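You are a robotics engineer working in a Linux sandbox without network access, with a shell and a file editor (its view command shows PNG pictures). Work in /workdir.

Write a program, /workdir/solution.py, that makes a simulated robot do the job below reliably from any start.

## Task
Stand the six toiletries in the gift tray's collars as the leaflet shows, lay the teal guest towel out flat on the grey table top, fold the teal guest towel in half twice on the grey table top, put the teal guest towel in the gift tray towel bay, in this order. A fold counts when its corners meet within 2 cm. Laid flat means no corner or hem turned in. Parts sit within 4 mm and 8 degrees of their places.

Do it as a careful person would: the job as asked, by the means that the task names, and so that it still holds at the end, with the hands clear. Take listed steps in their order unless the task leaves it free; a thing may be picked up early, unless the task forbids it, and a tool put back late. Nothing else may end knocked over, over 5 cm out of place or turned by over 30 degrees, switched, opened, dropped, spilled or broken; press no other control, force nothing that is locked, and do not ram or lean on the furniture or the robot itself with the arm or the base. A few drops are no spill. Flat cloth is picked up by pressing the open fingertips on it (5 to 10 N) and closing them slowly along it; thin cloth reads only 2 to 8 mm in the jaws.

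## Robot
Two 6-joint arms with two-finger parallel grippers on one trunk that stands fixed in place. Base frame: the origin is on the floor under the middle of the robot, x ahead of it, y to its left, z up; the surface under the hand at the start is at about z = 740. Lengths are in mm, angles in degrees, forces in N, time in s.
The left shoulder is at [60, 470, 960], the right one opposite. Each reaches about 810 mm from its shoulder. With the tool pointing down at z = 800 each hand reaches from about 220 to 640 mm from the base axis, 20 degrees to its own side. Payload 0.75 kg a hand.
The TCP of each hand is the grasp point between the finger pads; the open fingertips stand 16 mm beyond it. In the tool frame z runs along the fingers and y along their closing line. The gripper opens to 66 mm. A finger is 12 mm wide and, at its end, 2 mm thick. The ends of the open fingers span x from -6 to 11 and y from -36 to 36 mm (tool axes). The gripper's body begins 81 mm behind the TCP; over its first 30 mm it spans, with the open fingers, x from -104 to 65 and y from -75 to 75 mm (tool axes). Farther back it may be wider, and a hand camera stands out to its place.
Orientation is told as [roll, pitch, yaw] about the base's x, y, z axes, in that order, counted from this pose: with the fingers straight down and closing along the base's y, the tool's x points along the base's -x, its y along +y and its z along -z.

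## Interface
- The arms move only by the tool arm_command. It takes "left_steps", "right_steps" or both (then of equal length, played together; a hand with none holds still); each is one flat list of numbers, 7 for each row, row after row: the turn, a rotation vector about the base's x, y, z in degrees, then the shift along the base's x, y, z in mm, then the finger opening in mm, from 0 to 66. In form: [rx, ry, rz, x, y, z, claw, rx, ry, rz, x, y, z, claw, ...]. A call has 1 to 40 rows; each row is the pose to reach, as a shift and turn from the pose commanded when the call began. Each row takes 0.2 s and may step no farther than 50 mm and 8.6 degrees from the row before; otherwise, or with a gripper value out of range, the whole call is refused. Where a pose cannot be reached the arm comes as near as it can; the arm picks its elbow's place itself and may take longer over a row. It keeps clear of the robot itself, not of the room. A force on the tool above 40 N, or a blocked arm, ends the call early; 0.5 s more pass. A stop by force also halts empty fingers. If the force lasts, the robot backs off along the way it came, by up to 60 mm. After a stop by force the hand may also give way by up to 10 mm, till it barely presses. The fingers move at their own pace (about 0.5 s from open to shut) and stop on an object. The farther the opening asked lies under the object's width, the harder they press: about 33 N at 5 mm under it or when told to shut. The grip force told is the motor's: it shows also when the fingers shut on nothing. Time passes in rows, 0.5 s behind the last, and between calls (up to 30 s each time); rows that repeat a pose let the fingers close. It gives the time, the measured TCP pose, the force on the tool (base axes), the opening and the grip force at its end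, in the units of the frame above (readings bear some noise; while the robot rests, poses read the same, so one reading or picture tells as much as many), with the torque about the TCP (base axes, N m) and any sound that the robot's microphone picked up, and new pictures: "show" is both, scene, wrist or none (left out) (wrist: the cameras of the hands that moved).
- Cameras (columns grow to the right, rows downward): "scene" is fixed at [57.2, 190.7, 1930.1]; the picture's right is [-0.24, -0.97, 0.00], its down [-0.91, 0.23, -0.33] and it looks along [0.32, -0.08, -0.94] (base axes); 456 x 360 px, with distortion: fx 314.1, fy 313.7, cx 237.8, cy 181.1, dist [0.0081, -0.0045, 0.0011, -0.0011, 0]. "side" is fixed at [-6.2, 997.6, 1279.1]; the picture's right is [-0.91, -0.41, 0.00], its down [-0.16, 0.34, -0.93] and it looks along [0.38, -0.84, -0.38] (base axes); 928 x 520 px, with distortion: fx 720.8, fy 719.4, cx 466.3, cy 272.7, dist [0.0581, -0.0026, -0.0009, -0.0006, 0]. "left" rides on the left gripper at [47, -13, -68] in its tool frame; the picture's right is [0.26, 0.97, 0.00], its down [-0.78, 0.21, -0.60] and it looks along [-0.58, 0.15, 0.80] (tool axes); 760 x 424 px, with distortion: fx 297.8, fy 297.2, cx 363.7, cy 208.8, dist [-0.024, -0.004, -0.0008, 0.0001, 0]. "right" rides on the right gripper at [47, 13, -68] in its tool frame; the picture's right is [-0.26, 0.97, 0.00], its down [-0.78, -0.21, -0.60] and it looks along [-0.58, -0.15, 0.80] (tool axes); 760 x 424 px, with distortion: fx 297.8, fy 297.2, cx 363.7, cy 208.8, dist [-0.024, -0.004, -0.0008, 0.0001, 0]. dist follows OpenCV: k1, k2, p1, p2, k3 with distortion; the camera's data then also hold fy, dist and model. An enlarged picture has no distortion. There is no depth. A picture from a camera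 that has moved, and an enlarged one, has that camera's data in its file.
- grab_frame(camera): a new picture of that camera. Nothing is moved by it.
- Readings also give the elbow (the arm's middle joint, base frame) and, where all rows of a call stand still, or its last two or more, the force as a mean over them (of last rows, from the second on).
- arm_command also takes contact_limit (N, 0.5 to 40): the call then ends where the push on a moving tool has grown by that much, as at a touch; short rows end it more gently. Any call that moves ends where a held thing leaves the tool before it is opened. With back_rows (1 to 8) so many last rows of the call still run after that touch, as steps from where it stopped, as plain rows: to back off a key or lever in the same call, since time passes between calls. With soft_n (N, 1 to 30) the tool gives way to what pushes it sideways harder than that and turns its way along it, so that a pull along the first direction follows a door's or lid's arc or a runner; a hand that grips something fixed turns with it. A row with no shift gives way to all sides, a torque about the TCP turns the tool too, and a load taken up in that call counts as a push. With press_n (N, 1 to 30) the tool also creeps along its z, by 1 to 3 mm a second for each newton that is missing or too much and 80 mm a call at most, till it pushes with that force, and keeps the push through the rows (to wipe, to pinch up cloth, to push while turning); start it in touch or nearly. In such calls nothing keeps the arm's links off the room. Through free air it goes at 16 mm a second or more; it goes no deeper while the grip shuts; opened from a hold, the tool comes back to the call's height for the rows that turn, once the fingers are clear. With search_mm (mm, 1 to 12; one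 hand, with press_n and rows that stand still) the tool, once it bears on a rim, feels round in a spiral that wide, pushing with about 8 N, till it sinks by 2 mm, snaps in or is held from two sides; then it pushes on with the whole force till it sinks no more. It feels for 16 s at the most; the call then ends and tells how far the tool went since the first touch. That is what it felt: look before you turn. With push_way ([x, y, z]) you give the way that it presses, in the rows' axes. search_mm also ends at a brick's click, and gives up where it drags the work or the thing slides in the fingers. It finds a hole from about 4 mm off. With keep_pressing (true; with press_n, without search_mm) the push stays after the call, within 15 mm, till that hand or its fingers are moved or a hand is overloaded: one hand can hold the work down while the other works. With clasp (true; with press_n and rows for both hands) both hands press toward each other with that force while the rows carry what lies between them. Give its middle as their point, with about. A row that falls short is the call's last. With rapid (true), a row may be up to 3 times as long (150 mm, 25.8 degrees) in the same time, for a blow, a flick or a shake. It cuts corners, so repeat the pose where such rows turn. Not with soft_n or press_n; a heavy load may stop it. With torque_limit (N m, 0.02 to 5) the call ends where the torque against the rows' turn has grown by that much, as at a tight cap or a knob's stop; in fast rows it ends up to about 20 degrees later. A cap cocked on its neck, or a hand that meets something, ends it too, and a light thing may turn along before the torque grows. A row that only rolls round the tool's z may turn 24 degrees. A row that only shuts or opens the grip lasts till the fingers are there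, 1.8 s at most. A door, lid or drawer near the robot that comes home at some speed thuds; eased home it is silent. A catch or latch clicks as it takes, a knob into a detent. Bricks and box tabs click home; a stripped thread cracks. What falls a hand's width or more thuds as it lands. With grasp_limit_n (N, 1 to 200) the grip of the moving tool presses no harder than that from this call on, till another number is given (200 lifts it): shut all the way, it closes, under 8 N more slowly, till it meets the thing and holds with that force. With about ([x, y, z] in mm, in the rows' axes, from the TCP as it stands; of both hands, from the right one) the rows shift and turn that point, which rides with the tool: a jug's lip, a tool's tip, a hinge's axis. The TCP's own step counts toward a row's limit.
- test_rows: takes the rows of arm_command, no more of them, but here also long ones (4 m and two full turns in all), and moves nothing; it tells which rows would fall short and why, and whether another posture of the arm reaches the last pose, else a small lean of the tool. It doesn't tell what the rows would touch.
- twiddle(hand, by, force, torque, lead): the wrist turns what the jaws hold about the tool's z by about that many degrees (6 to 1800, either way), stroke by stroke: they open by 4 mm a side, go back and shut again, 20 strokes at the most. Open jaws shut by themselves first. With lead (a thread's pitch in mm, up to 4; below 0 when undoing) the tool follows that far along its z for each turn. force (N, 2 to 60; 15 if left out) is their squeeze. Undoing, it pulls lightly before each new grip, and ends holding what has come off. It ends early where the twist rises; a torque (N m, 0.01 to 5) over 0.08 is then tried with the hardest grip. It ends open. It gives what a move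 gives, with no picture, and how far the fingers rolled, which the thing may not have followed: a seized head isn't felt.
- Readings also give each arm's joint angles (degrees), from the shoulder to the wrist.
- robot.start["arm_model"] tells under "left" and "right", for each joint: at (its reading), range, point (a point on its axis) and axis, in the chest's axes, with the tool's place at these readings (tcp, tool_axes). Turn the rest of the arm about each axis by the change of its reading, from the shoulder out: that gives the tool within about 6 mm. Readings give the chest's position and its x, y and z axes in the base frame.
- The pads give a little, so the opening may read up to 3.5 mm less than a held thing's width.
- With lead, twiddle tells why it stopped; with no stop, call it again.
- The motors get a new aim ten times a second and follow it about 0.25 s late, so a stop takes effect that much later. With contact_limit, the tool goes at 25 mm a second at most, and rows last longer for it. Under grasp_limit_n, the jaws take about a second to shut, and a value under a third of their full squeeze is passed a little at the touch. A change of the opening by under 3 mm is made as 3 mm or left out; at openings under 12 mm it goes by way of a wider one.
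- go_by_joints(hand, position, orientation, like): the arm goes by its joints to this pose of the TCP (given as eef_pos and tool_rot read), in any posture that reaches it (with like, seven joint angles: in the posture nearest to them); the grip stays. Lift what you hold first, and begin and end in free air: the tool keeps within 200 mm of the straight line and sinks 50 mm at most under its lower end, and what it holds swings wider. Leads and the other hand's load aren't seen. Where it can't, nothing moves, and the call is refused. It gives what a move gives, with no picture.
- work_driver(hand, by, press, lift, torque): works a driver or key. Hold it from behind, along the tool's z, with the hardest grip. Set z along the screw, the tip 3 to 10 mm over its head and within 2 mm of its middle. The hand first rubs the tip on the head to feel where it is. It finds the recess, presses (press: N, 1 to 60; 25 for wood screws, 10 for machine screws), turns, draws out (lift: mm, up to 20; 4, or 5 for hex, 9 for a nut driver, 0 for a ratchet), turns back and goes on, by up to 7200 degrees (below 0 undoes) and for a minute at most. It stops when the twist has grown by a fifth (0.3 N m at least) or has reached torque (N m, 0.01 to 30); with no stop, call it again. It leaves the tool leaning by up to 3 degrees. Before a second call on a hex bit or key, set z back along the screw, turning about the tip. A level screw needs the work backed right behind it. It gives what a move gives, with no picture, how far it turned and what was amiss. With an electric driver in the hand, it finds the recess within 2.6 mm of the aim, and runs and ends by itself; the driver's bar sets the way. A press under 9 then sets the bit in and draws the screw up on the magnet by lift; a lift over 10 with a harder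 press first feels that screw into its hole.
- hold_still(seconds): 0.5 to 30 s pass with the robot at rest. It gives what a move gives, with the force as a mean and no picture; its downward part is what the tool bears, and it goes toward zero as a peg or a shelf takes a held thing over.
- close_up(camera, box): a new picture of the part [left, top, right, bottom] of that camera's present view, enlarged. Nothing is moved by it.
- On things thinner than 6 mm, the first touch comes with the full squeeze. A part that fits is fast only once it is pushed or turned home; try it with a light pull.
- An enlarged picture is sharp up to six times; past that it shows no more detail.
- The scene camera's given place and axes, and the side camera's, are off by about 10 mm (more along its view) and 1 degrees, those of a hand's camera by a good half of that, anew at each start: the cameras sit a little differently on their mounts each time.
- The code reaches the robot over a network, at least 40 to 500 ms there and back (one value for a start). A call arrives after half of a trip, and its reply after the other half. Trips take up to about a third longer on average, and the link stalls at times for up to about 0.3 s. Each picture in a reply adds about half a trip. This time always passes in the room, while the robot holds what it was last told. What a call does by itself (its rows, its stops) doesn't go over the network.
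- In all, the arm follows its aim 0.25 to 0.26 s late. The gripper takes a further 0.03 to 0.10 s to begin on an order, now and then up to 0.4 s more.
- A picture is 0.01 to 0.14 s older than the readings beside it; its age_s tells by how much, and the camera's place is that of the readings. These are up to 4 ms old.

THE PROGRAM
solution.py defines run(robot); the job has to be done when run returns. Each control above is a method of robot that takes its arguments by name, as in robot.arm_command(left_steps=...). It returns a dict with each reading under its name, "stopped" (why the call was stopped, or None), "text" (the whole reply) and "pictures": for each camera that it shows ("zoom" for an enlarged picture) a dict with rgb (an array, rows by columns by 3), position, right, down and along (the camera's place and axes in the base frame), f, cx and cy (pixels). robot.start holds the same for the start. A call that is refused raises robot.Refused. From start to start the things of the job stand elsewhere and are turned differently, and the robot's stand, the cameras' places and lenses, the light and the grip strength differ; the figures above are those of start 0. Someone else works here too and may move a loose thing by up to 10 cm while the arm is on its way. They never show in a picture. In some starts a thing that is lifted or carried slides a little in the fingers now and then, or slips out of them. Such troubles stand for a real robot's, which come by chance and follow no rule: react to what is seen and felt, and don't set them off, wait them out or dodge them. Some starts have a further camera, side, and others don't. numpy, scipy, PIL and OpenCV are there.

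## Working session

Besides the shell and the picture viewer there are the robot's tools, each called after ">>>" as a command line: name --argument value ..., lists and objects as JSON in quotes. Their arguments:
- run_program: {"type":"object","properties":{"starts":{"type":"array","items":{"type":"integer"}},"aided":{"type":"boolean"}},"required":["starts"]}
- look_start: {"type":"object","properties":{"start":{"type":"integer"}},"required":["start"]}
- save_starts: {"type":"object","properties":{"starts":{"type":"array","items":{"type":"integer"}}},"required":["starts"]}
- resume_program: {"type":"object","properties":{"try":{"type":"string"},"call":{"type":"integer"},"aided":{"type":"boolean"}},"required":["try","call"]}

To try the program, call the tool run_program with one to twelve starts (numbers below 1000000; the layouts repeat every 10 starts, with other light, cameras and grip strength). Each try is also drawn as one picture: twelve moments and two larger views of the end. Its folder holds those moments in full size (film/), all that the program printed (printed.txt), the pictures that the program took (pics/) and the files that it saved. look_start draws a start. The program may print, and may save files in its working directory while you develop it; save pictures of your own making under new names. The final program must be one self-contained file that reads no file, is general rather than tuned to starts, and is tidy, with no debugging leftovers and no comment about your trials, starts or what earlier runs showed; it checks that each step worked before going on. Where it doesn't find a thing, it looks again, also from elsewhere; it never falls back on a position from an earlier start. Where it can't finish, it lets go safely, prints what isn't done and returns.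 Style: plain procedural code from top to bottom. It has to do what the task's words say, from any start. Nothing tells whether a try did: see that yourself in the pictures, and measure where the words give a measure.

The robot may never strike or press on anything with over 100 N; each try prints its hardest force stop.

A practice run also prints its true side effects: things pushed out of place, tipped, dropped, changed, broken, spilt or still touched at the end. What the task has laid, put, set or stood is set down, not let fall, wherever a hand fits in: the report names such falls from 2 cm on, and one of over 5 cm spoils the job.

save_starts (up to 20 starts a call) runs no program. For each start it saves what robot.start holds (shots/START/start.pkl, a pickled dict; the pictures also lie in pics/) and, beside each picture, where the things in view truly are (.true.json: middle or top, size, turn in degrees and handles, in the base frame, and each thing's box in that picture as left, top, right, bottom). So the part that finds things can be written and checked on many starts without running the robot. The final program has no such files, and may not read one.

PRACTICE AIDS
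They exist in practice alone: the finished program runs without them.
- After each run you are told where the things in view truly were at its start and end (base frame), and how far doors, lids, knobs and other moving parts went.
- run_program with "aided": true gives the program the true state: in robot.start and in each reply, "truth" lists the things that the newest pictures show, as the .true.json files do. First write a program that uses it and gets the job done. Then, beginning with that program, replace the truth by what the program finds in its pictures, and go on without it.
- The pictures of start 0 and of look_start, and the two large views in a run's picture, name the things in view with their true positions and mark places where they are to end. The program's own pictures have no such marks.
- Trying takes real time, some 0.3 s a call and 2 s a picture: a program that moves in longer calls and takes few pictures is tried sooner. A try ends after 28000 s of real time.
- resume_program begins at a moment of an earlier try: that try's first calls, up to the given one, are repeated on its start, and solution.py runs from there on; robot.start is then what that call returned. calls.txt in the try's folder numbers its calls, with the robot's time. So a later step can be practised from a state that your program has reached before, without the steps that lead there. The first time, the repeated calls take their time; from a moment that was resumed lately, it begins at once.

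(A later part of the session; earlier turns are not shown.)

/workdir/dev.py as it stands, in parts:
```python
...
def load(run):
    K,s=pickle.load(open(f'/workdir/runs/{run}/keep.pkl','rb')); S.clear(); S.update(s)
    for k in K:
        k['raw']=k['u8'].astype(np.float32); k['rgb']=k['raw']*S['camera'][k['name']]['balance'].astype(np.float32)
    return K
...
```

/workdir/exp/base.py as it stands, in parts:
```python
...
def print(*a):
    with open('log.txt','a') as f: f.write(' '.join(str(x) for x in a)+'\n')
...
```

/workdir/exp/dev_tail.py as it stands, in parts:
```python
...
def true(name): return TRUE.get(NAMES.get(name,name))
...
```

```bash
cd /workdir; cat src/h_cloth.py src/j_flat.py
```

```text
# ---------------------------------------------------------------- the towel's outline

TOWEL, PLY = (292.0, 351.0), 6.0


def outline_of(cloth, low, cell):
    """Points 2 mm apart around a map's patch, anticlockwise."""
    contour = max(cv2.findContours(cloth.astype(np.uint8), cv2.RETR_EXTERNAL, cv2.CHAIN_APPROX_NONE)[0], key=len)
    loop = low + cell * contour[:, 0, ::-1]
    loop = (np.roll(loop, 1, axis=0) + loop + np.roll(loop, -1, axis=0)) / 3
    loop = np.r_[loop, loop[:1]]
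    way = np.r_[0, np.cumsum(np.linalg.norm(np.diff(loop, axis=0), axis=1))]
    marks = np.arange(0, way[-1], 2.0)
    return np.c_[np.interp(marks, way, loop[:, 0]), np.interp(marks, way, loop[:, 1]), np.full(len(marks), TABLE)]


def area_of(loop):
    """The share of the whole towel's area that the outline holds."""
    return cv2.contourArea(loop[:, :2].astype(np.float32)) / np.prod(TOWEL)


def spot_on(loop, point, inward, reach=28):
    """The outline's spot nearest to the point, with the direction inward and that many points of the rim either side."""
    rim = np.roll(loop, reach - np.linalg.norm(loop - point, axis=1).argmin(), axis=0)[:2 * reach + 1]
    return dict(point=rim[reach], inward=inward, rim=rim - rim[reach])


def moved(spot, shift, inward):
    """A spot beside this one that is known by the same rim."""
    return dict(point=spot["point"] + shift, inward=inward, rim=spot["rim"] - shift)


def sharpened(vertex):
    """The vertex as the crossing of the two straight hems beside it, if it is a square corner."""
    arms = vertex["rim"][20::-1], vertex["rim"][36:]
    (a, b), (along_a, along_b) = (arm.mean(0) for arm in arms), (unit(arm[-7:].mean(0) - arm[:7].mean(0)) for arm in arms)
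    sine = np.cross(along_b, along_a)[2]
    shift = a + along_a * np.cross(along_b, b - a)[2] / max(sine, 0.1)
    if sine < 0.93 or length(shift) > 11:
        return dict(vertex, square=False)
    steps = np.arange(0.0, 57, 2)[:, None]
    return dict(vertex, square=True, point=vertex["point"] + shift, rim=np.r_[along_a * steps[:0:-1], along_b * steps])


def vertices(loop, bluntest=150):
    """The outline's convex spots, each also with its index and its angle."""
    ahead, behind = (np.roll(loop, shift, axis=0) - loop for shift in (-18, 18))
    angles = np.degrees(np.arctan2(np.cross(ahead, behind)[:, 2], np.sum(ahead * behind, 1))) % 360
    least = np.min([np.roll(angles, shift) for shift in range(-12, 13)], axis=0)
    return [sharpened(dict(spot_on(loop, loop[i], unit(unit(ahead[i]) + unit(behind[i]))), index=i, angle=angles[i]))
            for i in np.flatnonzero((angles == least) & (angles < bluntest))]


def hems_of(loop):
    """The straight stretches of the outline between two vertices, each with its ends, direction, length and bulge."""
    corners, hems = vertices(loop), []
    for first, last in zip(corners, corners[1:] + corners[:1]):
        run = np.roll(loop, -first["index"], axis=0)[:(last["index"] - first["index"]) % len(loop) + 1]
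        span = last["point"] - first["point"]
        hem = dict(ends=(first, last), middle=run[len(run) // 2], along=unit(span), inward=np.cross(Z, unit(span)),
                   length=length(span), bulge=np.abs(np.cross(run - first["point"], unit(span))[:, 2]).max())
        if hem["bulge"] < 22 and hem["length"] > 90:
            hems.append(hem)
    return hems


def oblong(loop):
    """The near, right, far and left hem, if the outline has four straight ones with square corners; else None."""
    hems = hems_of(loop)
    if len(hems) != 4 or not all(end["square"] for hem in hems for end in hem["ends"]):
        return None
    first = int(np.argmax([hem["inward"][0] for hem in hems]))
    return hems[first:] + hems[:first]


def shade(views, points, inward):
    """How much darker it is just outside the points than just inside them, as at a ply's edge that faces a camera."""
    darker = []
    for view in views:
        green = np.where(behind_fingers(view), np.nan, view["rgb"][..., 1]).astype(np.float32)
        outside, inside = (sample(green, project(view, points + offset * inward)) for offset in (-3, 6))
        darker.append(np.nan_to_num(1 - outside / (inside + 1)))
    return np.max(darker, axis=0)


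def stand_off(middle):
    """Open both hands and take them high up on either side of the point, looking at it."""
    for hand in HANDS:
        S["arm"][hand]["claw"] = 66.0
    move({hand: [raised(hand_pose(hand), 880)] for hand in HANDS}, pace=42)
    for hand in HANDS if middle[1] > 0 else HANDS[::-1]:
        y = np.clip(middle[1], -120, 150) + SIDE[hand] * 290
        travel(hand, (np.array([np.clip(middle[0] - 60, 290, 330), y, 1130]), attitude(-SIDE[hand] * 88, 10)), pace=42)


def survey_towel():
    """Both hands' views of the towel, and its outline."""
    for _ in range(3):
        stand_off(S["towel"])
        views = [look(hand) for hand in HANDS]
        cloth = towel_map(views, TABLE + PLY / 2, 2.0)
        if cloth.sum() < 1000:
            cloth = towel_map([look("scene")], TABLE + PLY, 2.0)
            if cloth.sum() < 1000:
                break
            views = []
        last, S["towel"] = S["towel"], at(MAP_LOW + 2.0 * np.argwhere(cloth).mean(0), TABLE)
        if views and length(S["towel"] - last) < 110:
            return views, outline_of(cloth, MAP_LOW, 2.0)
    raise GiveUp("the towel is nowhere to be seen")


# ---------------------------------------------------------------- laying the towel flat

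def hang(hand):
    """Lift the towel by the spot that the hand holds until it hangs free before the other hand's camera;
    gives how far it reaches down."""
    here, other = hand_pose(hand)[0], OTHER[hand]
    top = np.array([S["place"][1] + 100, 60 - 60 * SIDE[hand], TABLE + 480])
    S["arm"][other]["claw"] = 66.0
    travel(other, (at(top - 330 * SIDE[hand] * Y, TABLE + 210), attitude(90 * SIDE[hand], 15)), pace=42)
    sweep({hand: [at(here, max(here[2], TABLE + 130)), at((here + top) / 2, TABLE + 440), top]}, pace=26, rest=5)
    view, S["towel"] = look(other), at(top, TABLE)
    depths = np.arange(230.0, 476, 3)
    plane = hand_pose(hand)[0] + block(np.arange(-110, 111, 3), (0,), -depths).reshape(-1, len(depths), 3)
    widths = (sample(tint(view["rgb"], TEAL, 2.0), project(view, plane)) > 0.035).sum(0)
    return depths[widths > 1].max(initial=230)


def lay_tail(hand, reach):
    """Lower the hanging towel to the hand's side, so that its lowest corner trails on the table."""
    top, aside = hand_pose(hand)[0], SIDE[hand] * Y
    sweep({hand: [at(top, TABLE + reach + 25), at(top + 120 * aside, TABLE + reach - 30),
                  at(top + 250 * aside, TABLE + max(reach - 150, 110))]}, pace=24)


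def take_tail(hand):
    """Pinch the tip of the tail that lies before the hand; tells whether it was caught."""
    cloth = towel_map([look(hand)], TABLE + PLY / 2, 2.0)
    tips = vertices(outline_of(cloth, MAP_LOW, 2.0), 165) if cloth.sum() > 500 else []
    for tip in sorted(tips, key=lambda tip: tip["angle"] / 4 - SIDE[hand] * tip["point"][1])[:1]:
        for _, pose in pinches(hand, tip, 18)[:1]:
            return bool(pinch({hand: pose}, {hand: tip}))
    return False


def spread_diagonal(hand):
    """Pass the towel from hand to hand, each taking the corner that hangs lowest, until they hold two
    opposite corners; then spread it, doubled along that diagonal."""
    for turn_number in range(6):
        reach = hang(hand)
        if not has_cloth(hand):
            return
        lay_tail(hand, reach)
        if not has_cloth(hand) or not take_tail(OTHER[hand]):
            continue
        if reach < 405 - 10 * turn_number:
            lift_abreast(min(reach - 50, 250), 400)
        elif spread_out(min(reach - 45, 390), True):
            return
        hand = OTHER[hand] if has_cloth(OTHER[hand]) else hand
    put_down(hand)


def put_down(hand):
    """Lower what the hand holds of the towel to the table, and let go."""
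    y, near = S["place"]
    S["towel"] = np.array([near + 130, y - 50, TABLE])
    sweep({hand: [at(S["towel"], max(hand_pose(hand)[0][2], TABLE + 150)), S["towel"] + 45 * Z]}, pace=20)
    release({hand: np.zeros(3)})


def take_anywhere(loop):
    """Pinch the towel at the sharpest vertex that a hand can reach, or farther in where it may lie in plies."""
    inset = 42 if len(hems_of(loop)) > 2 and area_of(loop) < 0.6 else S["dice"].uniform(20, 30)
    options = [(cost + vertex["angle"] / 15 + S["dice"].uniform(0, 2), hand, vertex, pose)
               for vertex in vertices(loop, 165) for hand in HANDS for cost, pose in pinches(hand, vertex, inset)[:1]]
    for _, hand, vertex, pose in sorted(options, key=lambda option: option[0])[:1]:
        pinch({hand: pose}, {hand: vertex})


def upper_hem(views, loop):
    """Where the towel lies doubled along a diagonal, a pair of spots on the long hem of the upper ply. That hem
    shows as a dark line from one end of the diagonal across the lower ply."""
    gaps = np.linalg.norm(loop[:, None] - loop, axis=2)
    tips, polygon = loop[list(np.unravel_index(gaps.argmax(), gaps.shape))], loop[:, :2].astype(np.float32)
    if gaps.max() < 400:
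        return []
    ways, lines = np.arange(60.0, 356, 5), []
    for end, far_end in (tips, tips[::-1]):
        side = np.sign(np.cross(far_end - end, loop.mean(0) - end)[2])
        for angle, offset, _ in block(np.arange(28, 58), np.arange(-21, 40, 3), (0,)):
            along = heading(bearing(far_end - end) + side * angle)
            inward = -side * np.cross(Z, along)
            lines.append((at(end + offset * inward, TABLE + 1.5 * PLY), along, inward))
    starts, alongs, inwards = (np.array(part)[:, None] for part in zip(*lines))
    points = starts + alongs * ways[:, None]
    depth = np.array([cv2.pointPolygonTest(polygon, (x, y), True) for x, y in points[:, ::4, :2].reshape(-1, 2)])
    depth = np.repeat(depth.reshape(len(lines), -1), 4, axis=1)[:, :len(ways)]
    dark = np.clip(shade(views, points, inwards) - 0.08, 0, 0.12) * np.where(depth > 14, 1, 0.3 * (depth > -8))
    best = dark.sum(1).argmax()
    start, along, inward = lines[best]
    last = ways[dark[best] > 0].max(initial=0)
    spots = []
    for way in (max(55, ways[(dark[best] > 0) & (depth[best] > -8)].min(initial=0) - 10), last - 25):
        point = at(start + way * along, TABLE)
        spot = spot_on(loop, point, inward, 36)
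        spots.append(moved(spot, point - spot["point"], inward))
    return [(0, *spots)] if length(spots[0]["point"] - spots[1]["point"]) > 170 else []


def hem_pairs(loop, hem):
    """Pairs of spots near the ends of a hem, with how much less good they are than its corners."""
    first, last = (end["point"] for end in hem["ends"])
    return [(a + b, spot_on(loop, first + (29 + 24 * a) * hem["along"], hem["inward"]),
             spot_on(loop, last - (29 + 24 * b) * hem["along"], hem["inward"]))
            for a in range(3) for b in range(3) if hem["length"] - 24 * (a + b) > 255]


def long_hems(loop):
    """Pairs of spots on the long hems; the hem that was held last is the likeliest to be turned in."""
    return [(cost + abs(TOWEL[1] - hem["length"]) / 15 + hem["bulge"] / 8 + 2 * (abs(hem["middle"][0] - S["laid"]) < 80)
             + 3 * abs(hem["along"][0]) + S["dice"].uniform(0, 1.5), a, b)
            for hem in hems_of(loop) for cost, a, b in hem_pairs(loop, hem) if np.ptp(loop @ hem["along"]) > TOWEL[1] - 28]


def spread_hem(poses, spots):
    """Pinch a hem with both hands, anew where one has caught a second ply, and spread the towel by it."""
    if not pinch(poses, spots):
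        return False
    for gape, push in RETRIES():
        thick = [hand for hand in HANDS if opening(hand) > 6.2]
        if thick:
            goals = {hand: (at(hand_pose(hand)[0] + 7 * heading(S["dice"].uniform(0, 360)), TABLE + 1.5 * PLY), hand_pose(hand)[1])
                     for hand in thick}
            release({hand: 0 * X for hand in thick}, height=15)
            come_down(goals, gape, 2, push)
            if not gather({hand: 0 * X for hand in thick}, push):
                return False
    span = hand_pose("left")[0] - hand_pose("right")[0]
    spread_out(length(span), np.cross(span, spots["left"]["inward"])[2] > 0)
    return True


def RETRIES():
    return [(S["dice"].choice([22.0, 30.0]), float(S["dice"].choice([3, 7]))) for _ in range(2)]


def by_corners(hem):
    """The two spots of a hem by which it is folded."""
    return [moved(end, sign * 26 * hem["along"], hem["inward"]) for end, sign in zip(hem["ends"], (1, -1))]


def far_hold(hems):
    return best_pair([(0, *by_corners(hems[2]))], 8, ACROSS)


def lies_flat(hems):
    """Whether these four hems are those of the whole towel, lying as the folds need it."""
    y, near = S["place"]
    corners = np.array([hem["ends"][0]["point"] for hem in hems])
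    return (all(abs(hem["length"] - size) < 16 and hem["bulge"] < 12 for hem, size in zip(hems, TOWEL[::-1] * 2))
            and hems[0]["inward"][0] > 0.97 and corners[:, 0].min() > near - 22 and abs(corners[:, 1].mean() - y) < 45
            and far_hold(hems))


def lay_flat():
    """Spread the towel again and again until it lies flat; gives its hems."""
    passes, doubled = 0, False
    for _ in range(40):
        views, loop = survey_towel()
        hems = oblong(loop)
        if hems and lies_flat(hems):
            return hems
        pairs = long_hems(loop) if area_of(loop) > 0.68 else upper_hem(views, loop) if doubled else []
        hold = passes < 5 and best_pair(pairs, 18)
        passes = passes + 1 if hold else 0
        if not hold:
            take_anywhere(loop)
        elif spread_hem(*hold):
            doubled = False
        for hand in [hand for hand in HANDS if has_cloth(hand)][:1]:
            spread_diagonal(hand)
            passes, doubled = 0, True
    raise GiveUp("the towel does not come to lie flat")
```

```bash
cd /workdir; cat src/k_fold.py exp/hf.py exp/w12.py; cat start0/pics/000_scene.true.json 2>/dev/null | head -c 100; ls runs | tail -20
```

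```text
# ---------------------------------------------------------------- folding

ARC = ((0.09, 0.2), (0.3, 0.3), (0.55, 0.3), (0.78, 0.19), (0.92, 0.07), (1, 0))  # shares of the way: along and up


def landing_axes(hand, point, yaw, back):
    """The attitude in which the hand best lays a hem down at the point: its fingers leaning back toward the crease."""
    points = obstacles(heap=False)
    for dip, tilt, _ in block((12, 6, 0, -9, -18), (0, 15, -15, 30, -30), (0,)):
        pose = point, turn(np.cross(back, Z) * dip) @ attitude(yaw, tilt)
        if slack(hand, pose) > 6 and trunk_gap(hand, pose) > 10 and clearance(pose, hand_boxes(None, 42), points) > 12:
            return pose[1]
    return leaning(hand, point, yaw, points)[1]


def fold_over(poses, spots, marks, gape, plies, allowance):
    """Pinch the spots on one hem and lay them on the marks on the opposite one; tells whether the cloth was caught."""
    offsets = pinch(poses, spots, gape, plies)
    if not offsets:
        return False
    starts, yaws, ends = {hand: hand_pose(hand) for hand in spots}, {hand: yaw_of(hand) for hand in spots}, {}

    def aim(hand, mark):
        back, across = marks[hand]["inward"], unit(marks[hand]["inward"] - spots[hand]["inward"])
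        reflected = offsets[hand] - 2 * across * (offsets[hand] @ across)
        point = at(mark + reflected + allowance, TABLE + 12 + 2 * PLY * plies)
        yaw = yaws[hand] + 2 * wrap(bearing(across) + 90 - yaws[hand], 180)
        ends[hand] = point, landing_axes(hand, point, yaw, back)

    def arc(stages):
        steps = {hand: step_between(starts[hand], ends[hand]) for hand in spots}
        return [{hand: nudged(starts[hand], step * share + np.r_[0, 0, 0, Z * rise * length(step[3:])])
                 for hand, step in steps.items()} for share, rise in stages]

    marks = {hand: dict(mark, point=mark["point"] + (15 if plies == 1 else 5) * mark["inward"]) for hand, mark in marks.items()}
    for hand in spots:
        aim(hand, marks[hand]["point"])
    together(*arc(ARC[:-2]), pace=20)
    for hand in spots:
        seen = sight_vertex(hand, marks[hand], TABLE + PLY * (plies - 0.5))
        if seen is not None:
            aim(hand, seen)
    together(*arc(ARC[-2:]), pace=12)
    release({hand: -unit(along_jaws(hand, mark["inward"])) for hand, mark in marks.items()}, 55 * (plies - 1))
    return True


ALLOW = [np.zeros(3), 3 * X - 11 * Y]


def fold_once(hems):
    """Fold the far hem onto the near one."""
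    return fold_over(*far_hold(hems), dict(zip(HANDS, by_corners(hems[0]))), 40, 1, ALLOW[0])


def fold_again(loop, hems):
    """Fold the left end onto the right one. A deep bite stiffens the hem, so that its corners turn over with it."""
    _, right, _, left = hems
    spot = spot_on(loop, left["ends"][1]["point"] - 70 * left["along"], left["inward"], 50)
    mark = spot_on(loop, right["ends"][0]["point"] + 70 * right["along"], right["inward"], 50)
    options = pinches("left", spot, 22, ACROSS, 12)
    return options and fold_over(dict(left=options[0][1]), dict(left=spot), dict(left=mark), 60, 2, ALLOW[1])


def beside(hand, corner):
    """The pose from which the hand sees both hems at one of the folded towel's near corners from outside."""
    point = np.array([max(corner[0] - 25, 226), corner[1] + 55 * SIDE[hand], TABLE + 45])
    return leaning(hand, point, 0, obstacles())


def scoop(end, bite=48, height=18, askew=-20):
    """Take all four plies by their corners. The hand rolls while it closes, so that the outer finger stays on the
    table and gets under them. Tells whether they were caught."""
    spot = moved(end["ends"][0], 23 * end["along"], turn(Z * askew) @ end["inward"])
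    options = pinches("right", spot, bite - 12, ACROSS, 35) or pinches("right", spot, bite - 12, ACROSS, 25)
    if not options:
        return False
    axes = options[0][1][1]
    jaws = unit(axes[:, 1] * [1, 1, 0]) * np.sign(axes[:, 1] @ spot["inward"])
    steepest = np.degrees(np.arcsin(abs(axes[2, 1])))

    def rolled(inner, width):
        dip, hinge = min(np.degrees(np.arcsin(height / width)), steepest), np.cross(jaws, Z)
        return inner - turn(hinge * dip) @ jaws * width / 2, turn(hinge * (dip - steepest)) @ axes

    point, start = rolled(spot["point"] + bite * spot["inward"] + height * Z, 62)
    if not touch_cloth(dict(right=(point - 7 * Z, start)), dict(right=spot), 62.0, 4):
        return False
    inner = hand_pose("right")[0] + 31 * start[:, 1] * np.sign(start[:, 1] @ jaws)
    go("right", *(rolled(inner, width) for width in range(58, 29, -4)), widen=-4, press_n=8, push_way=[0, 0, -1])
    return gather(dict(right=jaws), 8)


def lay_in(frame, spin, check=True):
    def over_bay(*offsets):
        return dict(right=list(placed(frame(), np.array(offsets) + [BAY - 44, -52, TRAY_FLOOR])))

    here = hand_pose("right")[0]
    sweep(dict(right=[here + [45, 60, 130], here + [45, 60, 250]]), spin, pace=18)
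    if check:
        sweep(over_bay((20, 20, 260)), pace=25)
        if not follow_tray(look("right"), 8):
            regain_tray()
    sweep(over_bay((64, 165, 250), (64, 165, 200)), pace=25, rest=4)
    sweep(over_bay((36, 95, 155), (8, 25, 55), (0, 0, 18)), pace=18)
    release(dict(right=frame()[1] @ -unit(Y + 0.35 * X)), COMB[0])
    S["towel"] = placed(frame(), BAY * X)


COMB = [20]
def midway(loop, hem, shift=0.0):
    point = (hem["ends"][0]["point"] + hem["ends"][1]["point"]) / 2
    spot = spot_on(loop, point, hem["inward"], int(hem["length"] / 4) + 20)
    return moved(spot, ((point - spot["point"]) @ hem["along"]) * hem["along"] + shift, hem["inward"])

SQUARE = block((0, 180), (0,), np.arange(-35, 43, 7))

def CC(): return tc(False)[S['order']]
def spreads():
    C=tc(False)[:,:2]; d=np.linalg.norm(C[:,None]-C,axis=2); return d
def rel(): C=CC()[:,:2]; return [spreads().max().round(),C[2]-C[1],C[3]-C[1],C[0]-C[1]]
def note(tag,pic=None):
    if pic and PICS: side(tag,pic)
    else: tc()
    C=CC(); log('   ST',tag,[(h[0],hand_pose(h)[0].round().tolist(),opening(h)) for h in HANDS],C.round().astype(int).tolist(),'top',true('towel')['top_z'])
PICS=True
def crease_hold(spots, inset):
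    options=[two_pinches(dict(zip(HANDS,pair)),inset,SQUARE) for pair in (spots,spots[::-1])]
    options=[(o[0],o[1],dict(zip(HANDS,pair))) for o,pair in zip(options,(spots,spots[::-1])) if o]
    return min(options,key=lambda o:o[0])[1:] if options else None

def take_crease(poses, spots, gape, plies, push, high):
    for hand in HANDS:
        if hand not in poses: park(hand)
    for hand, pose in poses.items():
        S["arm"][hand]["claw"] = 66.0
        travel(hand, over(pose, high), pace=42)
    seen = {hand: sight_vertex(hand, spots[hand], TABLE + PLY * (plies - 0.5)) for hand in poses}
    if any(p is None for p in seen.values()): log('unseen'); seen={h:spots[h]['point'] if p is None else p for h,p in seen.items()}
    goals={hand: (point + seen[hand] - spots[hand]["point"] + 3 * (plies - 1) * Z, axes) for hand, (point, axes) in poses.items()}
    come_down(goals, gape, plies, push)
    log('   goals',[(h[0],g[0].round(1).tolist(),hand_pose(h)[0].round(1).tolist()) for h,g in goals.items()])
    note('down')
    return gather({hand: 0 * X for hand in poses}, push)

def drape(hands, reach, crease, way, plies, drag=45, taut=6, box=None, lean=0, lead=(0,0.4,1)):
    """Lift the cloth by its crease and draw it down along way, so that the crease ends at the point."""
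    starts = {hand: hand_pose(hand) for hand in hands}
    middle = np.mean([p for p, _ in starts.values()], axis=0)
    line = starts[hands[0]][1][:, 1] if len(hands) == 1 else np.cross(Z, starts['left'][0] - starts['right'][0])
    spin = wrap(bearing(way) - bearing(line), 180)
    def stage(point, share=1.0, leaning=0):
        spun = turn(np.cross(Z, way) * lean * leaning) @ turn(Z * spin * share)
        return {h: (point + spun @ (p - middle + taut / 2 * unit(p - middle)), spun @ axes) for h, (p, axes) in starts.items()}
    start = crease - (reach + drag) * way
    together(stage(middle + 40 * Z, 0), stage(at(middle, TABLE + reach + 35), 0), stage(at(start, TABLE + reach + 35),1,lead[0]), pace=18, rest=6)
    note('hangs',box)
    if not all(has_cloth(h) for h in hands): return False
    low=max(8 + 2 * PLY * plies, 75*np.sin(np.radians(lean))-97*np.cos(np.radians(lean))+18)
    together(stage(at(start, TABLE + reach + 8),1,lead[0]), stage(at(start + 45 * way, TABLE + reach - 28),1,lead[1]),
             stage(at(start + (reach + 5) * way, TABLE + low+16),1,lead[2]), stage(at(crease, TABLE + low),1,1), pace=16)
    note('laid',box)
    if lean>30:
        up={h: hand_pose(h)[1][:,1]*np.sign(hand_pose(h)[1][2,1]) for h in hands}
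        together(*({h: shifted(h, 5 * up[h] * row) for h in hands} for row in range(1, 4)), widen=10)
        together({h: shifted(h, 45*way+10*Z) for h in hands},{h: shifted(h, 60*way+70*Z) for h in hands},pace=14)
    else: release({hand: unit(along_jaws(hand, way)) for hand in hands})
    note('free',box)
    S['towel']=crease-reach/2*way
    return True
BOX=((200,540),(-80,330),(TABLE,TABLE+200))
def hang1(loop,hems,A):
    spots=[midway(loop,h,A.get('d1',0)*X) for h in (hems[3],hems[1])]
    hold=crease_hold(spots,A.get('inset1',18)); g=A.get('gape1',40.0)
    log('   hold',[(h[0],p[0][:2].round().tolist(),round(bearing(-p[1][:,0])),round(np.degrees(np.arccos(-p[1][2,2])))) for h,p in hold[0].items()])
    if not take_crease(*hold,g,1,7,150): log('RES1 missed'); return False
    note('pinched',BOX); o=[opening(h) for h in HANDS]
    if not drape(HANDS,146-g/2,np.array([A.get('near',295)+146-g/2,100,TABLE]),X,1,A.get('drag1',45),A.get('taut1',6),BOX): log('RES1 slipped'); return False
    C=CC()[:,:2]; log('RES1',A,o,C[3]-C[0],C[2]-C[1]); return True
def hang2(loop,hems,A):
    g=A.get('gape2',60.0); spots=[midway(loop,h,A.get('d2',0)*Y) for h in (hems[0],hems[2])]
    if A.get('single'):
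        mid=(spots[0]['point']+spots[1]['point'])/2+A.get('sx',0)*X; spot=spots[0]; inset=(mid-spot['point'])@spot['inward']
        park('right'); hold=dict(left=pinches('left',spot,inset,SQUARE)[0][1]),dict(left=spot)
    else: hold=crease_hold(spots,A.get('inset2',18))
    log('   hold',[(h[0],p[0][:2].round().tolist(),round(bearing(-p[1][:,0])),round(np.degrees(np.arccos(-p[1][2,2])))) for h,p in hold[0].items()])
    before=rel()
    if not take_crease(*hold,g,2,A.get('push2',10),180): log('RES2 missed'); return False
    note('pinched',BOX); o=[opening(h) for h in hold[0]]
    if not drape(tuple(hold[0]),175-g/2,np.array([365,160,TABLE]),Y,2,A.get('drag2',45),A.get('taut2',4),BOX,A.get('lean2',0)): log('RES2 slipped'); return False
    log('RES2',A,o,*rel()); return True
SETS=[dict(single=1,d1=-6,lean2=60),dict(single=1,d1=-10,lean2=60,sx=-20),dict(single=1,d1=-3,lean2=60,gape2=46.,drag1=10)]
def next_args():
    n=int(open('/workdir/counter').read()); open('/workdir/counter','w').write(str(n+1)); return dict(SETS[n%len(SETS)])
def body(robot):
    A=next_args(); spy_cloth()
    views=[look(h) for h in HANDS]; loop=outline_of(towel_map(views,TABLE+PLY/2,2.0),MAP_LOW,2.0); hems=oblong(loop); C=tc()
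    S['order']=[np.linalg.norm(C-h['ends'][0]['point'],axis=1).argmin() for h in hems]
    if not hang1(loop,hems,A): return
    loop=survey_towel()[1]; hems=oblong(loop)
    if not hems: log('no oblong'); return
    hang2(loop,hems,A); mark()
def run(robot):
    robot=Proxy(robot); resume(robot)
    try: body(robot)
    except Exception: log(traceback.format_exc()); print('failed')
    log('END',robot.n); dump(); save_state('state.pkl')
051_start6
051_start7
051_start8
051_start9
052_start10
052_start11
052_start12
052_start13
052_start14
052_start15
052_start16
052_start17
052_start18
052_start22
052_start24
052_start29
053_start11
054_start11
055_start11
056_start11
```

```bash
cd /workdir; for r in 053 054 055 056; do echo == $r; grep -E "ST |RES|goals|hold" runs/${r}_start11/log.txt | cut -c1-230; done; python3 - <<'E'
import json,glob
f=sorted(glob.glob('/workdir/shots/11/pics/*scene*.true.json'))[0]
for t in json.load(open(f)) if isinstance(json.load(open(f)),list) else json.load(open(f)).get('things',[]):
    if 'towel' in t['name']: print(t)
E
```

```text
== 053
   hold [('l', [379.0, 290.0], -92, 0), ('r', [361.0, -24.0], 86, 7)]
   goals [('l', [378.9, 289.2, 746.0], [376.9, 288.9, 741.3]), ('r', [359.2, -23.5, 746.0], [359.0, -21.9, 744.7])]
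   ST down [('l', [377.0, 289.0, 741.0], 39.8), ('r', [359.0, -22.0, 745.0], 39.6)] [[237, 315, 745], [218, -32, 745], [508, -51, 743], [530, 304, 744]] top 754.0
   ST pinched [('l', [378.0, 288.0, 741.0], 5.2), ('r', [361.0, -21.0, 745.0], 3.8)] [[257, 318, 745], [231, -37, 745], [494, -51, 743], [517, 305, 743]] top 757.0
   ST hangs [('l', [247.0, 259.0, 893.0], 5.0), ('r', [247.0, -62.0, 889.0], 3.6)] [[242, 278, 760], [234, -77, 753], [255, -74, 755], [257, 281, 759]] top 906.0
   ST laid [('l', [417.0, 257.0, 754.0], 5.0), ('r', [415.0, -60.0, 761.0], 3.8)] [[291, 274, 751], [290, -81, 751], [305, -79, 744], [301, 277, 743]] top 772.0
   ST free [('l', [436.0, 257.0, 822.0], 41.9), ('r', [435.0, -59.0, 827.0], 42.3)] [[291, 274, 751], [289, -81, 751], [304, -79, 744], [301, 277, 743]] top 769.0
RES1 {'single': 1} [5.2, 3.8] [10.  3.] [15.  2.]
   hold [('l', [358.0, 98.0], 0, 0)]
   goals [('l', [354.4, 95.7, 749.0], [356.5, 92.6, 744.0])]
   ST down [('l', [357.0, 93.0, 744.0], 59.8), ('r', [292.0, -492.0, 1040.0], 66.0)] [[291, 270, 751], [289, -81, 751], [304, -79, 744], [301, 274, 743]] top 769.0
   ST pinched [('l', [359.0, 89.0, 744.0], 7.9), ('r', [292.0, -492.0, 1040.0], 66.0)] [[287, 238, 751], [285, -59, 751], [299, -58, 745], [297, 242, 743]] top 789.0
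   ST hangs [('l', [358.0, -23.0, 899.0], 7.9), ('r', [292.0, -492.0, 1040.0], 66.0)] [[285, 4, 760], [269, -59, 765], [289, -39, 752], [285, -16, 749]] top 932.0
   ST laid [('l', [362.0, 163.0, 777.0], 7.9), ('r', [292.0, -492.0, 1039.0], 66.0)] [[288, 51, 743], [267, 34, 755], [292, 27, 748], [291, 32, 743]] top 813.0
   ST free [('l', [365.0, 181.0, 850.0], 41.7), ('r', [292.0, -492.0, 1039.0], 66.0)] [[288, 51, 743], [267, 34, 756], [292, 27, 748], [291, 32, 743]] top 773.0
RES2 {'single': 1} [7.9] 27.0 [25. -7.] [24. -2.] [21. 17.]
== 054
   hold [('l', [373.0, 290.0], -92, 0), ('r', [354.0, -25.0], 86, 7)]
   goals [('l', [373.4, 289.1, 746.0], [376.5, 286.4, 741.1]), ('r', [353.6, -23.6, 746.0], [354.4, -23.7, 744.8])]
   ST down [('l', [376.0, 286.0, 741.0], 39.8), ('r', [354.0, -24.0, 745.0], 39.6)] [[237, 315, 745], [218, -32, 745], [508, -51, 743], [530, 304, 744]] top 753.0
   ST pinched [('l', [379.0, 286.0, 741.0], 5.0), ('r', [356.0, -22.0, 745.0], 5.1)] [[258, 318, 745], [236, -38, 745], [501, -52, 743], [518, 305, 744]] top 756.0
   ST hangs [('l', [249.0, 259.0, 895.0], 4.6), ('r', [251.0, -64.0, 888.0], 4.5)] [[252, 275, 760], [261, -81, 764], [289, -64, 743], [272, 288, 763]] top 908.0
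   ST laid [('l', [418.0, 257.0, 753.0], 4.6), ('r', [416.0, -59.0, 760.0], 4.3)] [[294, 275, 744], [299, -82, 765], [319, -65, 743], [333, 285, 743]] top 768.0
   ST free [('l', [436.0, 258.0, 823.0], 42.1), ('r', [436.0, -59.0, 827.0], 42.3)] [[295, 275, 744], [298, -81, 764], [319, -65, 743], [333, 286, 743]] top 775.0
RES1 {'single': 1, 'd1': -6, 'lean2': 60} [5.0, 5.1] [38. 11.] [21. 16.]
   hold [('l', [354.0, 104.0], 1, 0)]
   goals [('l', [349.7, 102.8, 749.0], [350.4, 101.8, 744.0])]
   ST down [('l', [350.0, 102.0, 744.0], 60.0), ('r', [291.0, -491.0, 1040.0], 66.0)] [[295, 274, 744], [298, -81, 764], [319, -65, 743], [333, 285, 743]] top 775.0
   ST pinched [('l', [352.0, 99.0, 744.0], 8.5), ('r', [291.0, -492.0, 1040.0], 66.0)] [[293, 251, 743], [298, -67, 766], [316, -55, 743], [330, 263, 743]] top 775.0
   ST hangs [('l', [357.0, -21.0, 899.0], 8.4), ('r', [291.0, -492.0, 1040.0], 66.0)] [[297, 14, 753], [286, -19, 743], [288, 7, 744], [305, 26, 743]] top 916.0
   ST laid [('l', [363.0, 161.0, 783.0], 7.8), ('r', [291.0, -492.0, 1039.0], 66.0)] [[304, 57, 744], [291, 14, 754], [295, 7, 743], [311, 63, 743]] top 795.0
   ST free [('l', [365.0, 213.0, 865.0], 29.7), ('r', [291.0, -492.0, 1039.0], 66.0)] [[304, 57, 744], [291, 13, 754], [295, 7, 743], [311, 63, 743]] top 774.0
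RES2 {'single': 1, 'd1': -6, 'lean2': 60} [8.5] 58.0 [ 4. -6.] [20. 50.] [13. 44.]
== 055
   hold [('l', [369.0, 290.0], -92, 0), ('r', [350.0, -25.0], 86, 7)]
   goals [('l', [369.2, 288.8, 746.0], [370.8, 285.4, 741.3]), ('r', [349.7, -24.0, 746.0], [349.7, -22.0, 744.8])]
   ST down [('l', [371.0, 285.0, 741.0], 39.8), ('r', [350.0, -22.0, 745.0], 39.6)] [[237, 315, 745], [218, -32, 745], [508, -51, 743], [530, 304, 744]] top 754.0
   ST pinched [('l', [375.0, 283.0, 742.0], 5.0), ('r', [350.0, -20.0, 745.0], 5.0)] [[257, 318, 745], [235, -38, 746], [496, -52, 743], [518, 304, 744]] top 756.0
   ST hangs [('l', [247.0, 256.0, 895.0], 5.0), ('r', [249.0, -61.0, 888.0], 5.0)] [[250, 276, 760], [247, -78, 766], [288, -64, 743], [270, 288, 762]] top 905.0
   ST laid [('l', [417.0, 255.0, 754.0], 5.0), ('r', [416.0, -57.0, 760.0], 5.0)] [[293, 275, 744], [311, -79, 767], [331, -65, 743], [330, 285, 743]] top 771.0
   ST free [('l', [435.0, 256.0, 823.0], 41.9), ('r', [435.0, -55.0, 827.0], 41.7)] [[292, 275, 743], [308, -80, 768], [330, -65, 743], [330, 285, 743]] top 768.0
RES1 {'single': 1, 'd1': -10, 'lean2': 60, 'sx': -20} [5.0, 5.0] [38. 10.] [22. 15.]
   hold [('l', [336.0, 107.0], 3, 0)]
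   goals [('l', [331.4, 105.8, 749.0], [333.4, 101.9, 744.2])]
   ST down [('l', [333.0, 102.0, 744.0], 59.8), ('r', [291.0, -492.0, 1041.0], 65.7)] [[291, 271, 743], [308, -79, 768], [330, -65, 743], [328, 282, 743]] top 768.0
   ST pinched [('l', [336.0, 98.0, 744.0], 8.5), ('r', [291.0, -492.0, 1040.0], 65.7)] [[282, 240, 743], [300, -65, 767], [327, -57, 743], [318, 257, 743]] top 777.0
   ST hangs [('l', [358.0, -23.0, 900.0], 8.2), ('r', [291.0, -492.0, 1040.0], 65.7)] [[297, 2, 764], [276, -49, 763], [285, -24, 748], [303, -13, 743]] top 929.0
   ST laid [('l', [361.0, 162.0, 782.0], 7.6), ('r', [291.0, -492.0, 1040.0], 65.7)] [[306, 33, 743], [281, 25, 753], [287, 14, 743], [307, 7, 743]] top 806.0
   ST free [('l', [364.0, 212.0, 865.0], 29.5), ('r', [291.0, -492.0, 1040.0], 65.7)] [[306, 33, 743], [281, 25, 753], [287, 14, 743], [307, 7, 743]] top 779.0
RES2 {'single': 1, 'd1': -10, 'lean2': 60, 'sx': -20} [8.5] 32.0 [  6. -11.] [ 26. -18.] [25.  8.]
== 056
   hold [('l', [376.0, 290.0], -92, 0), ('r', [357.0, -25.0], 86, 7)]
   goals [('l', [376.0, 289.2, 746.0], [378.9, 287.1, 741.2]), ('r', [356.3, -23.6, 746.0], [356.6, -21.9, 744.8])]
   ST down [('l', [379.0, 287.0, 741.0], 39.8), ('r', [357.0, -22.0, 745.0], 39.6)] [[237, 315, 745], [218, -32, 745], [508, -51, 743], [530, 304, 744]] top 754.0
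   ST pinched [('l', [381.0, 286.0, 741.0], 5.2), ('r', [358.0, -21.0, 745.0], 4.2)] [[259, 316, 745], [239, -41, 745], [489, -52, 743], [520, 303, 743]] top 758.0
   ST hangs [('l', [282.0, 257.0, 894.0], 4.8), ('r', [278.0, -59.0, 887.0], 4.2)] [[280, 275, 760], [288, -81, 765], [292, -71, 752], [297, 283, 761]] top 908.0
   ST laid [('l', [419.0, 256.0, 756.0], 4.8), ('r', [420.0, -59.0, 762.0], 4.2)] [[293, 271, 751], [304, -87, 754], [305, -76, 746], [309, 279, 743]] top 773.0
   ST free [('l', [438.0, 258.0, 824.0], 41.9), ('r', [439.0, -61.0, 827.0], 42.0)] [[292, 271, 751], [302, -86, 752], [304, -76, 745], [308, 279, 743]] top 771.0
RES1 {'single': 1, 'd1': -3, 'lean2': 60, 'gape2': 46.0, 'drag1': 10} [5.2, 4.2] [16.  8.] [ 2. 10.]
   hold [('l', [362.0, 99.0], 2, 0)]
   goals [('l', [359.0, 94.5, 749.0], [362.7, 89.6, 744.1])]
   ST down [('l', [363.0, 90.0, 744.0], 45.6), ('r', [293.0, -493.0, 1040.0], 66.0)] [[292, 268, 751], [302, -86, 752], [304, -76, 745], [308, 275, 743]] top 772.0
   ST pinched [('l', [364.0, 86.0, 744.0], 7.0), ('r', [292.0, -493.0, 1040.0], 66.0)] [[298, 246, 751], [297, -68, 751], [302, -69, 745], [314, 253, 743]] top 782.0
   ST hangs [('l', [356.0, -25.0, 904.0], 6.5), ('r', [292.0, -493.0, 1040.0], 66.0)] [[310, 19, 751], [277, -40, 757], [304, -4, 743], [319, 18, 743]] top 922.0
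   ST laid [('l', [360.0, 162.0, 784.0], 4.6), ('r', [292.0, -493.0, 1040.0], 66.0)] [[311, 49, 743], [284, 20, 765], [309, 4, 756], [319, 20, 743]] top 798.0
   ST free [('l', [362.0, 215.0, 865.0], 29.7), ('r', [292.0, -493.0, 1039.0], 66.0)] [[311, 49, 743], [284, 19, 765], [310, 4, 756], [320, 20, 743]] top 776.0
RES2 {'single': 1, 'd1': -3, 'lean2': 60, 'gape2': 46.0, 'drag1': 10} [7.0] 45.0 [ 26. -15.] [36.  1.] [27. 30.]
{'name': 'teal guest towel', 'centre': [494.0, 59.0, 763.0], 'corners': [[490.0, -74.0, 743.0], [499.0, -85.0, 743.0], [569.0, 147.0, 748.0], [442.0, 159.0, 758.0]], 'top_z': 807.0, 'own_corners': [[453.0, 135.0, 743.0], [442.0, 30.0, 743.0], [499.0, -85.0, 743.0], [501.0, 133.0, 751.0]], 'lies_open': 0.22, 'box': [162, 145, 215, 220]}
{'name': 'gift tray towel bay', 'top': [378.0, -260.0, 746.0], 'size': [264.0, 194.0], 'yaw': 90.0}
```

```bash
cd /workdir; cat dev.py; cat src/e_room.py; cat mock.py | head -60
```

```text
import pickle,types,sys,glob,time
exec(''.join(open(f).read() for f in sorted(glob.glob('/workdir/src/[a-y]_*.py'))))
np.set_printoptions(suppress=True,linewidth=200,precision=2)
def tr(r,name):
    for t in r.get('truth') or []:
        if t['name']==name: return t
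def boot(start):
    rb=types.SimpleNamespace(start=start); set_up_arms(rb); set_up_cameras(rb); return rb
def draw(view,sets,k=1):
    im=np.clip(view['rgb'],0,255).astype(np.uint8)[...,::-1].copy()
    if k!=1: im=cv2.resize(im,None,fx=k,fy=k,interpolation=cv2.INTER_CUBIC)
    for P,c in sets:
        if len(P)==0: continue
        for u in (project(view,P)+.5)*k-.5:
            if np.abs(u).max()<5000: cv2.circle(im,(int(u[0]*16),int(u[1]*16)),12,c,-1,cv2.LINE_AA,4)
    return im
from mont import mont
NAMES={'bath foam':'small bath foam bottle','soap':'rose soap carton','shower gel':'small shower gel bottle','bath oil':'bath oil vial','lip balm':'lip balm stick','body butter':'body butter jar','towel':'teal guest towel','tray':'gift tray','leaflet':'gift set leaflet'}
def load(run):
    K,s=pickle.load(open(f'/workdir/runs/{run}/keep.pkl','rb')); S.clear(); S.update(s)
    for k in K:
        k['raw']=k['u8'].astype(np.float32); k['rgb']=k['raw']*S['camera'][k['name']]['balance'].astype(np.float32)
    return K
import json
def state(run):
    S.clear(); S.update(pickle.load(open(f'/workdir/runs/{run}/state.pkl','rb')))
def pic(run,f,name=None,op=None):
    p=json.load(open(f'/workdir/runs/{run}/pics/{f}.json')); p['rgb']=cv2.imread(f'/workdir/runs/{run}/pics/{f}.png')[...,::-1].copy()
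    v=view_of(name or f.split('_')[1],p)
    if op is not None: v['opening']=op
    return v


# ---------------------------------------------------------------- keeping clear

PALM = np.array([[(-104, -75, -127), (65, 75, -97)], [(-145, -75, -240), (65, 75, -127)],
                 [(30, -35, -100), (65, 35, -68)]], float)
FINGER = np.array([[(-9, 0, -20), (10, 6, 0)], [(-14, 0, -50), (18, 14, -20)], [(-23, 0, -97), (30, 28, -50)]], float)
PALM_CORNERS = np.concatenate([block(*box.T) for box in PALM])
PALM_SKIN = np.concatenate([block(*np.linspace(*box, 4).T) for box in PALM])
HAND_CORE = np.array([[x, side * y, z] for x, y, z in ((0, 22, -25), (0, 42, -115), (-35, 35, -195)) for side in (-1, 1)])


def hand_boxes(hand, width):
    """Boxes that enclose the hand and what it holds, in sets, each with its frame in the hand's."""
    finger = FINGER + Y * width / 2
    sets = [((np.zeros(3), np.eye(3)), np.concatenate([PALM, finger, np.sort(finger * [1, -1, 1], axis=1)]))]
    if hand in S["held"]:
        name, grip = S["held"][hand]
        sets.append((grip, np.array([[item_points(name).min(0), item_points(name).max(0)]])))
    return sets


def obstacles(but=None, heap=True):
    """Points on all that stands on the table."""
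    points = [leaflet_points(), placed(S["tray"], frame_edges(0, TRAY_HALF, TRAY_HALF, TRAY_RIM, 1, 12)[0])]
    for name, pose in S["item"].items():
        if name != but and name not in [held for held, _ in S["held"].values()]:
            skin = block(np.linspace(-26, 26, 6), (-12, 12), (70,)) if name == "soap" else item_points(name)[::4]
            points += [placed(pose, skin * [1, 1, share]) for share in (1, 0.75, 0.5, 0.2)]
    return np.concatenate(points + [S["heap"]] * heap)


def clearance(pose, boxes, points):
    """The least distance from the boxes at the pose to the points, and from the palm to the table."""
    least = placed(pose, PALM_CORNERS)[:, 2].min() - TABLE
    for frame, bounds in boxes:
        local = placed(inverse(chain(pose, frame)), points)
        local = local[np.abs(local).max(1) < 330]
        gaps = np.maximum(np.maximum(bounds[:, :1] - local, local - bounds[:, 1:]), 0)
        least = min(least, np.sqrt(np.square(gaps).sum(-1).min(initial=1e4)))
    return least


def other_hand(hand):
    return placed(hand_pose(OTHER[hand]), PALM_SKIN)


def trunk_gap(hand, pose):
    """How much nearer the hand may come to the robot's own trunk, in front of it or above it."""
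    core, palm = placed(forward(hand, read_joints(hand, pose)), HAND_CORE), placed(pose, PALM_CORNERS)
    return min(np.maximum(core[:, 0] - 218, core[:, 2] - 900).min(), np.maximum(palm[:, 0] - 135, palm[:, 2] - 960).min())


def raised(pose, z):
    return at(pose[0], max(z, pose[0][2])), pose[1]


def facing(hand, point):
    """The yaw of the hand when its arm points straight at the point."""
    return bearing(point - S["arm"][hand]["shoulder"])


def route_margin(hand, start, route, boxes, points):
    """The least clearance along the straight lines through the poses; negative if the arm cannot follow."""
    least, q = 100.0, read_joints(hand, start)
    for pose in route:
        step = step_between(start, pose)
        count = int(max(length(step[3:]) / 15, length(step[:3]) / 6)) + 1
        for i in range(1, count + 1):
            here = nudged(start, step * i / count)
            q, before = read_joints(hand, here), q
            if slack(hand, here) < -1 or np.abs(q - before).max() > 40:
                return -1.0
            least = min(least, clearance(here, boxes, points), trunk_gap(hand, here) + 30)
        start = pose
    return least


def route_to(hand, goal):
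    """The simplest way to the goal that keeps well clear of everything, or else the clearest."""
    start, boxes, points = hand_pose(hand), hand_boxes(hand, S["arm"][hand]["claw"]), np.r_[obstacles(), other_hand(hand)]
    wanted = min(30.0, *(0.9 * min(clearance(pose, boxes, points), trunk_gap(hand, pose) + 30) for pose in (start, goal)))
    swung = true_pose(hand, (joints_now(hand) + read_joints(hand, goal)) / 2)
    shoulder = S["arm"][hand]["shoulder"]
    near = shoulder + 360 * heading(facing(hand, swung[0])), attitude(facing(hand, swung[0]))
    routes = [[goal], [swung, goal]]
    for z in (890, 940, 1060):
        ends = raised(start, z), raised(goal, z)
        routes += [[ends[0], *middle, ends[1], goal] for middle in ([], [raised(swung, z)], [(at(near[0], z), near[1])])]
    margins = []
    for route in routes:
        margins.append(route_margin(hand, start, route, boxes, points))
        if margins[-1] >= max(wanted, 1):
            break
    if max(margins) < 0 or clearance(goal, boxes, obstacles(heap=False)) <= 0:
        raise GiveUp("the %s hand has no clear way" % hand)
    return routes[len(margins) - 1 - int(np.argmax(margins[::-1]))]


def travel(hand, goal, **options):
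    return go(hand, *route_to(hand, goal), **options)


def park(hand):
    """Take the hand out of the other's way and out of the pictures."""
    goal = at(S["arm"][hand]["shoulder"] + [235, 20 * SIDE[hand], 0], 1040), attitude(0)
    if length(hand_pose(hand)[0] - goal[0]) > 40:
        travel(hand, goal, pace=42)


def pose_to_see(hand, target, axes, distance):
    """The pose with these axes in which the hand's camera has the target just above the fingertips."""
    eye, lens_axes = S["camera"][hand]["given"]
    return target - axes @ (eye + distance * unit(lens_axes[:, 2] - 0.2 * lens_axes[:, 1])), axes
"""Kinematic stand-in for the robot: arms follow their rows exactly, the towel is a rectangle."""
import sys,os,pickle,numpy as np
run=sys.argv[1]; os.makedirs('/tmp/mock',exist_ok=True)
exec(open('/workdir/solution.py').read())
run_=sys.argv[1]
S.update(pickle.load(open(f'/workdir/runs/{run_}/state.pkl','rb'))); os.chdir('/tmp/mock'); open('log.txt','w')
S['heap']=np.empty((0,3)); S['held']={}
class Mock:
    Refused=type('Refused',(Exception,),{}); start={}
    def __init__(s):
        s.r=dict(S['reply'],stopped=None,text=''); s.cmd={}
        for h in HANDS:
            roll,pitch,yaw=s.r[h+'_tool_rot']; s.cmd[h]=np.array(s.r[h+'_eef_pos']),attitude(yaw,-pitch,roll); S['arm'][h]['lag']=np.zeros(6)
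    def arm_command(s,**a):
        n={len(a[h+'_steps']) for h in HANDS if h+'_steps' in a}; assert len(n)==1 and 7<=min(n)<=280,n
        import json; json.dumps(a)
        for h in HANDS:
            if h+'_steps' in a:
                R=np.array(a[h+'_steps']).reshape(-1,7); D=np.diff(np.r_[np.zeros((1,7)),R],axis=0)
                assert np.linalg.norm(D[:,3:6],axis=1).max()<50 and np.linalg.norm(D[:,:3],axis=1).max()<9 and R[:,6].min()>=0 and R[:,6].max()<=66,R
                s.cmd[h]=p,ax=nudged(s.cmd[h],R[-1,:6]); M=ax@np.diag([-1.,1,-1])
                s.r[h+'_eef_pos']=p.tolist(); s.r[h+'_tool_rot']=np.degrees([np.arctan2(M[2,1],M[2,2]),-np.arcsin(M[2,0]),np.arctan2(M[1,0],M[0,0])]).tolist()
                if R[-1,6]>0: s.r[h+'_opening']=R[-1,6]
                elif 'press_n' in a and R[0,6]>0: s.r[h+'_opening']=float(np.random.choice([4,7]))
                elif s.r[h+'_opening']>10: s.r[h+'_opening']=0.0
        s.r['time']+=1; return dict(s.r)
    def grab_frame(s,**a): return {}
FRICTION_LAG*=0
robot=S['robot']=Proxy(Mock()); choose_place(); y,near=S['place']; S['dice']=np.random.default_rng(0); S['laid']=0
def rect(x0,x1,y0,y1):
    m=np.zeros((400,700),bool); m[int((x0-80)/2):int((x1-80)/2),int((y0+700)/2):int((y1+700)/2)]=True; return outline_of(m,MAP_LOW,2.0)
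STAGE=[0]
def corners_():
    a,b=[near,y+176,743],[near,y-176,743]
    return [[a,b,[near+292,y-176,743],[near+292,y+176,743]],[a,b,np.add(b,5),np.add(a,5)],[np.add(b,9),b,np.add(b,5),np.add(b,-5)]][max(STAGE[0],0)]
true=lambda n: dict(own_corners=corners_(),centre=[0,0,0])
def survey_towel():
    stand_off(S['towel'])
    if STAGE[0]==0 and np.random.rand()<.5: return [],rect(near+40,near+300,y-176,y+176)
    return [],[rect(near,near+292,y-176,y+176),rect(near,near+150,y-176,y+176),rect(near,near+150,y-176,y)][STAGE[0]]
sight_vertex=lambda h,v,z: v['point']
look=lambda *a: dict(raw=np.zeros((2,2,3)))
follow_tray=lambda *a: True
fo=fold_over
def fold_over(*a):
    r=fo(*a); STAGE[0]+=1; return r
exec(sys.argv[2])
print('calls',robot.n)
```

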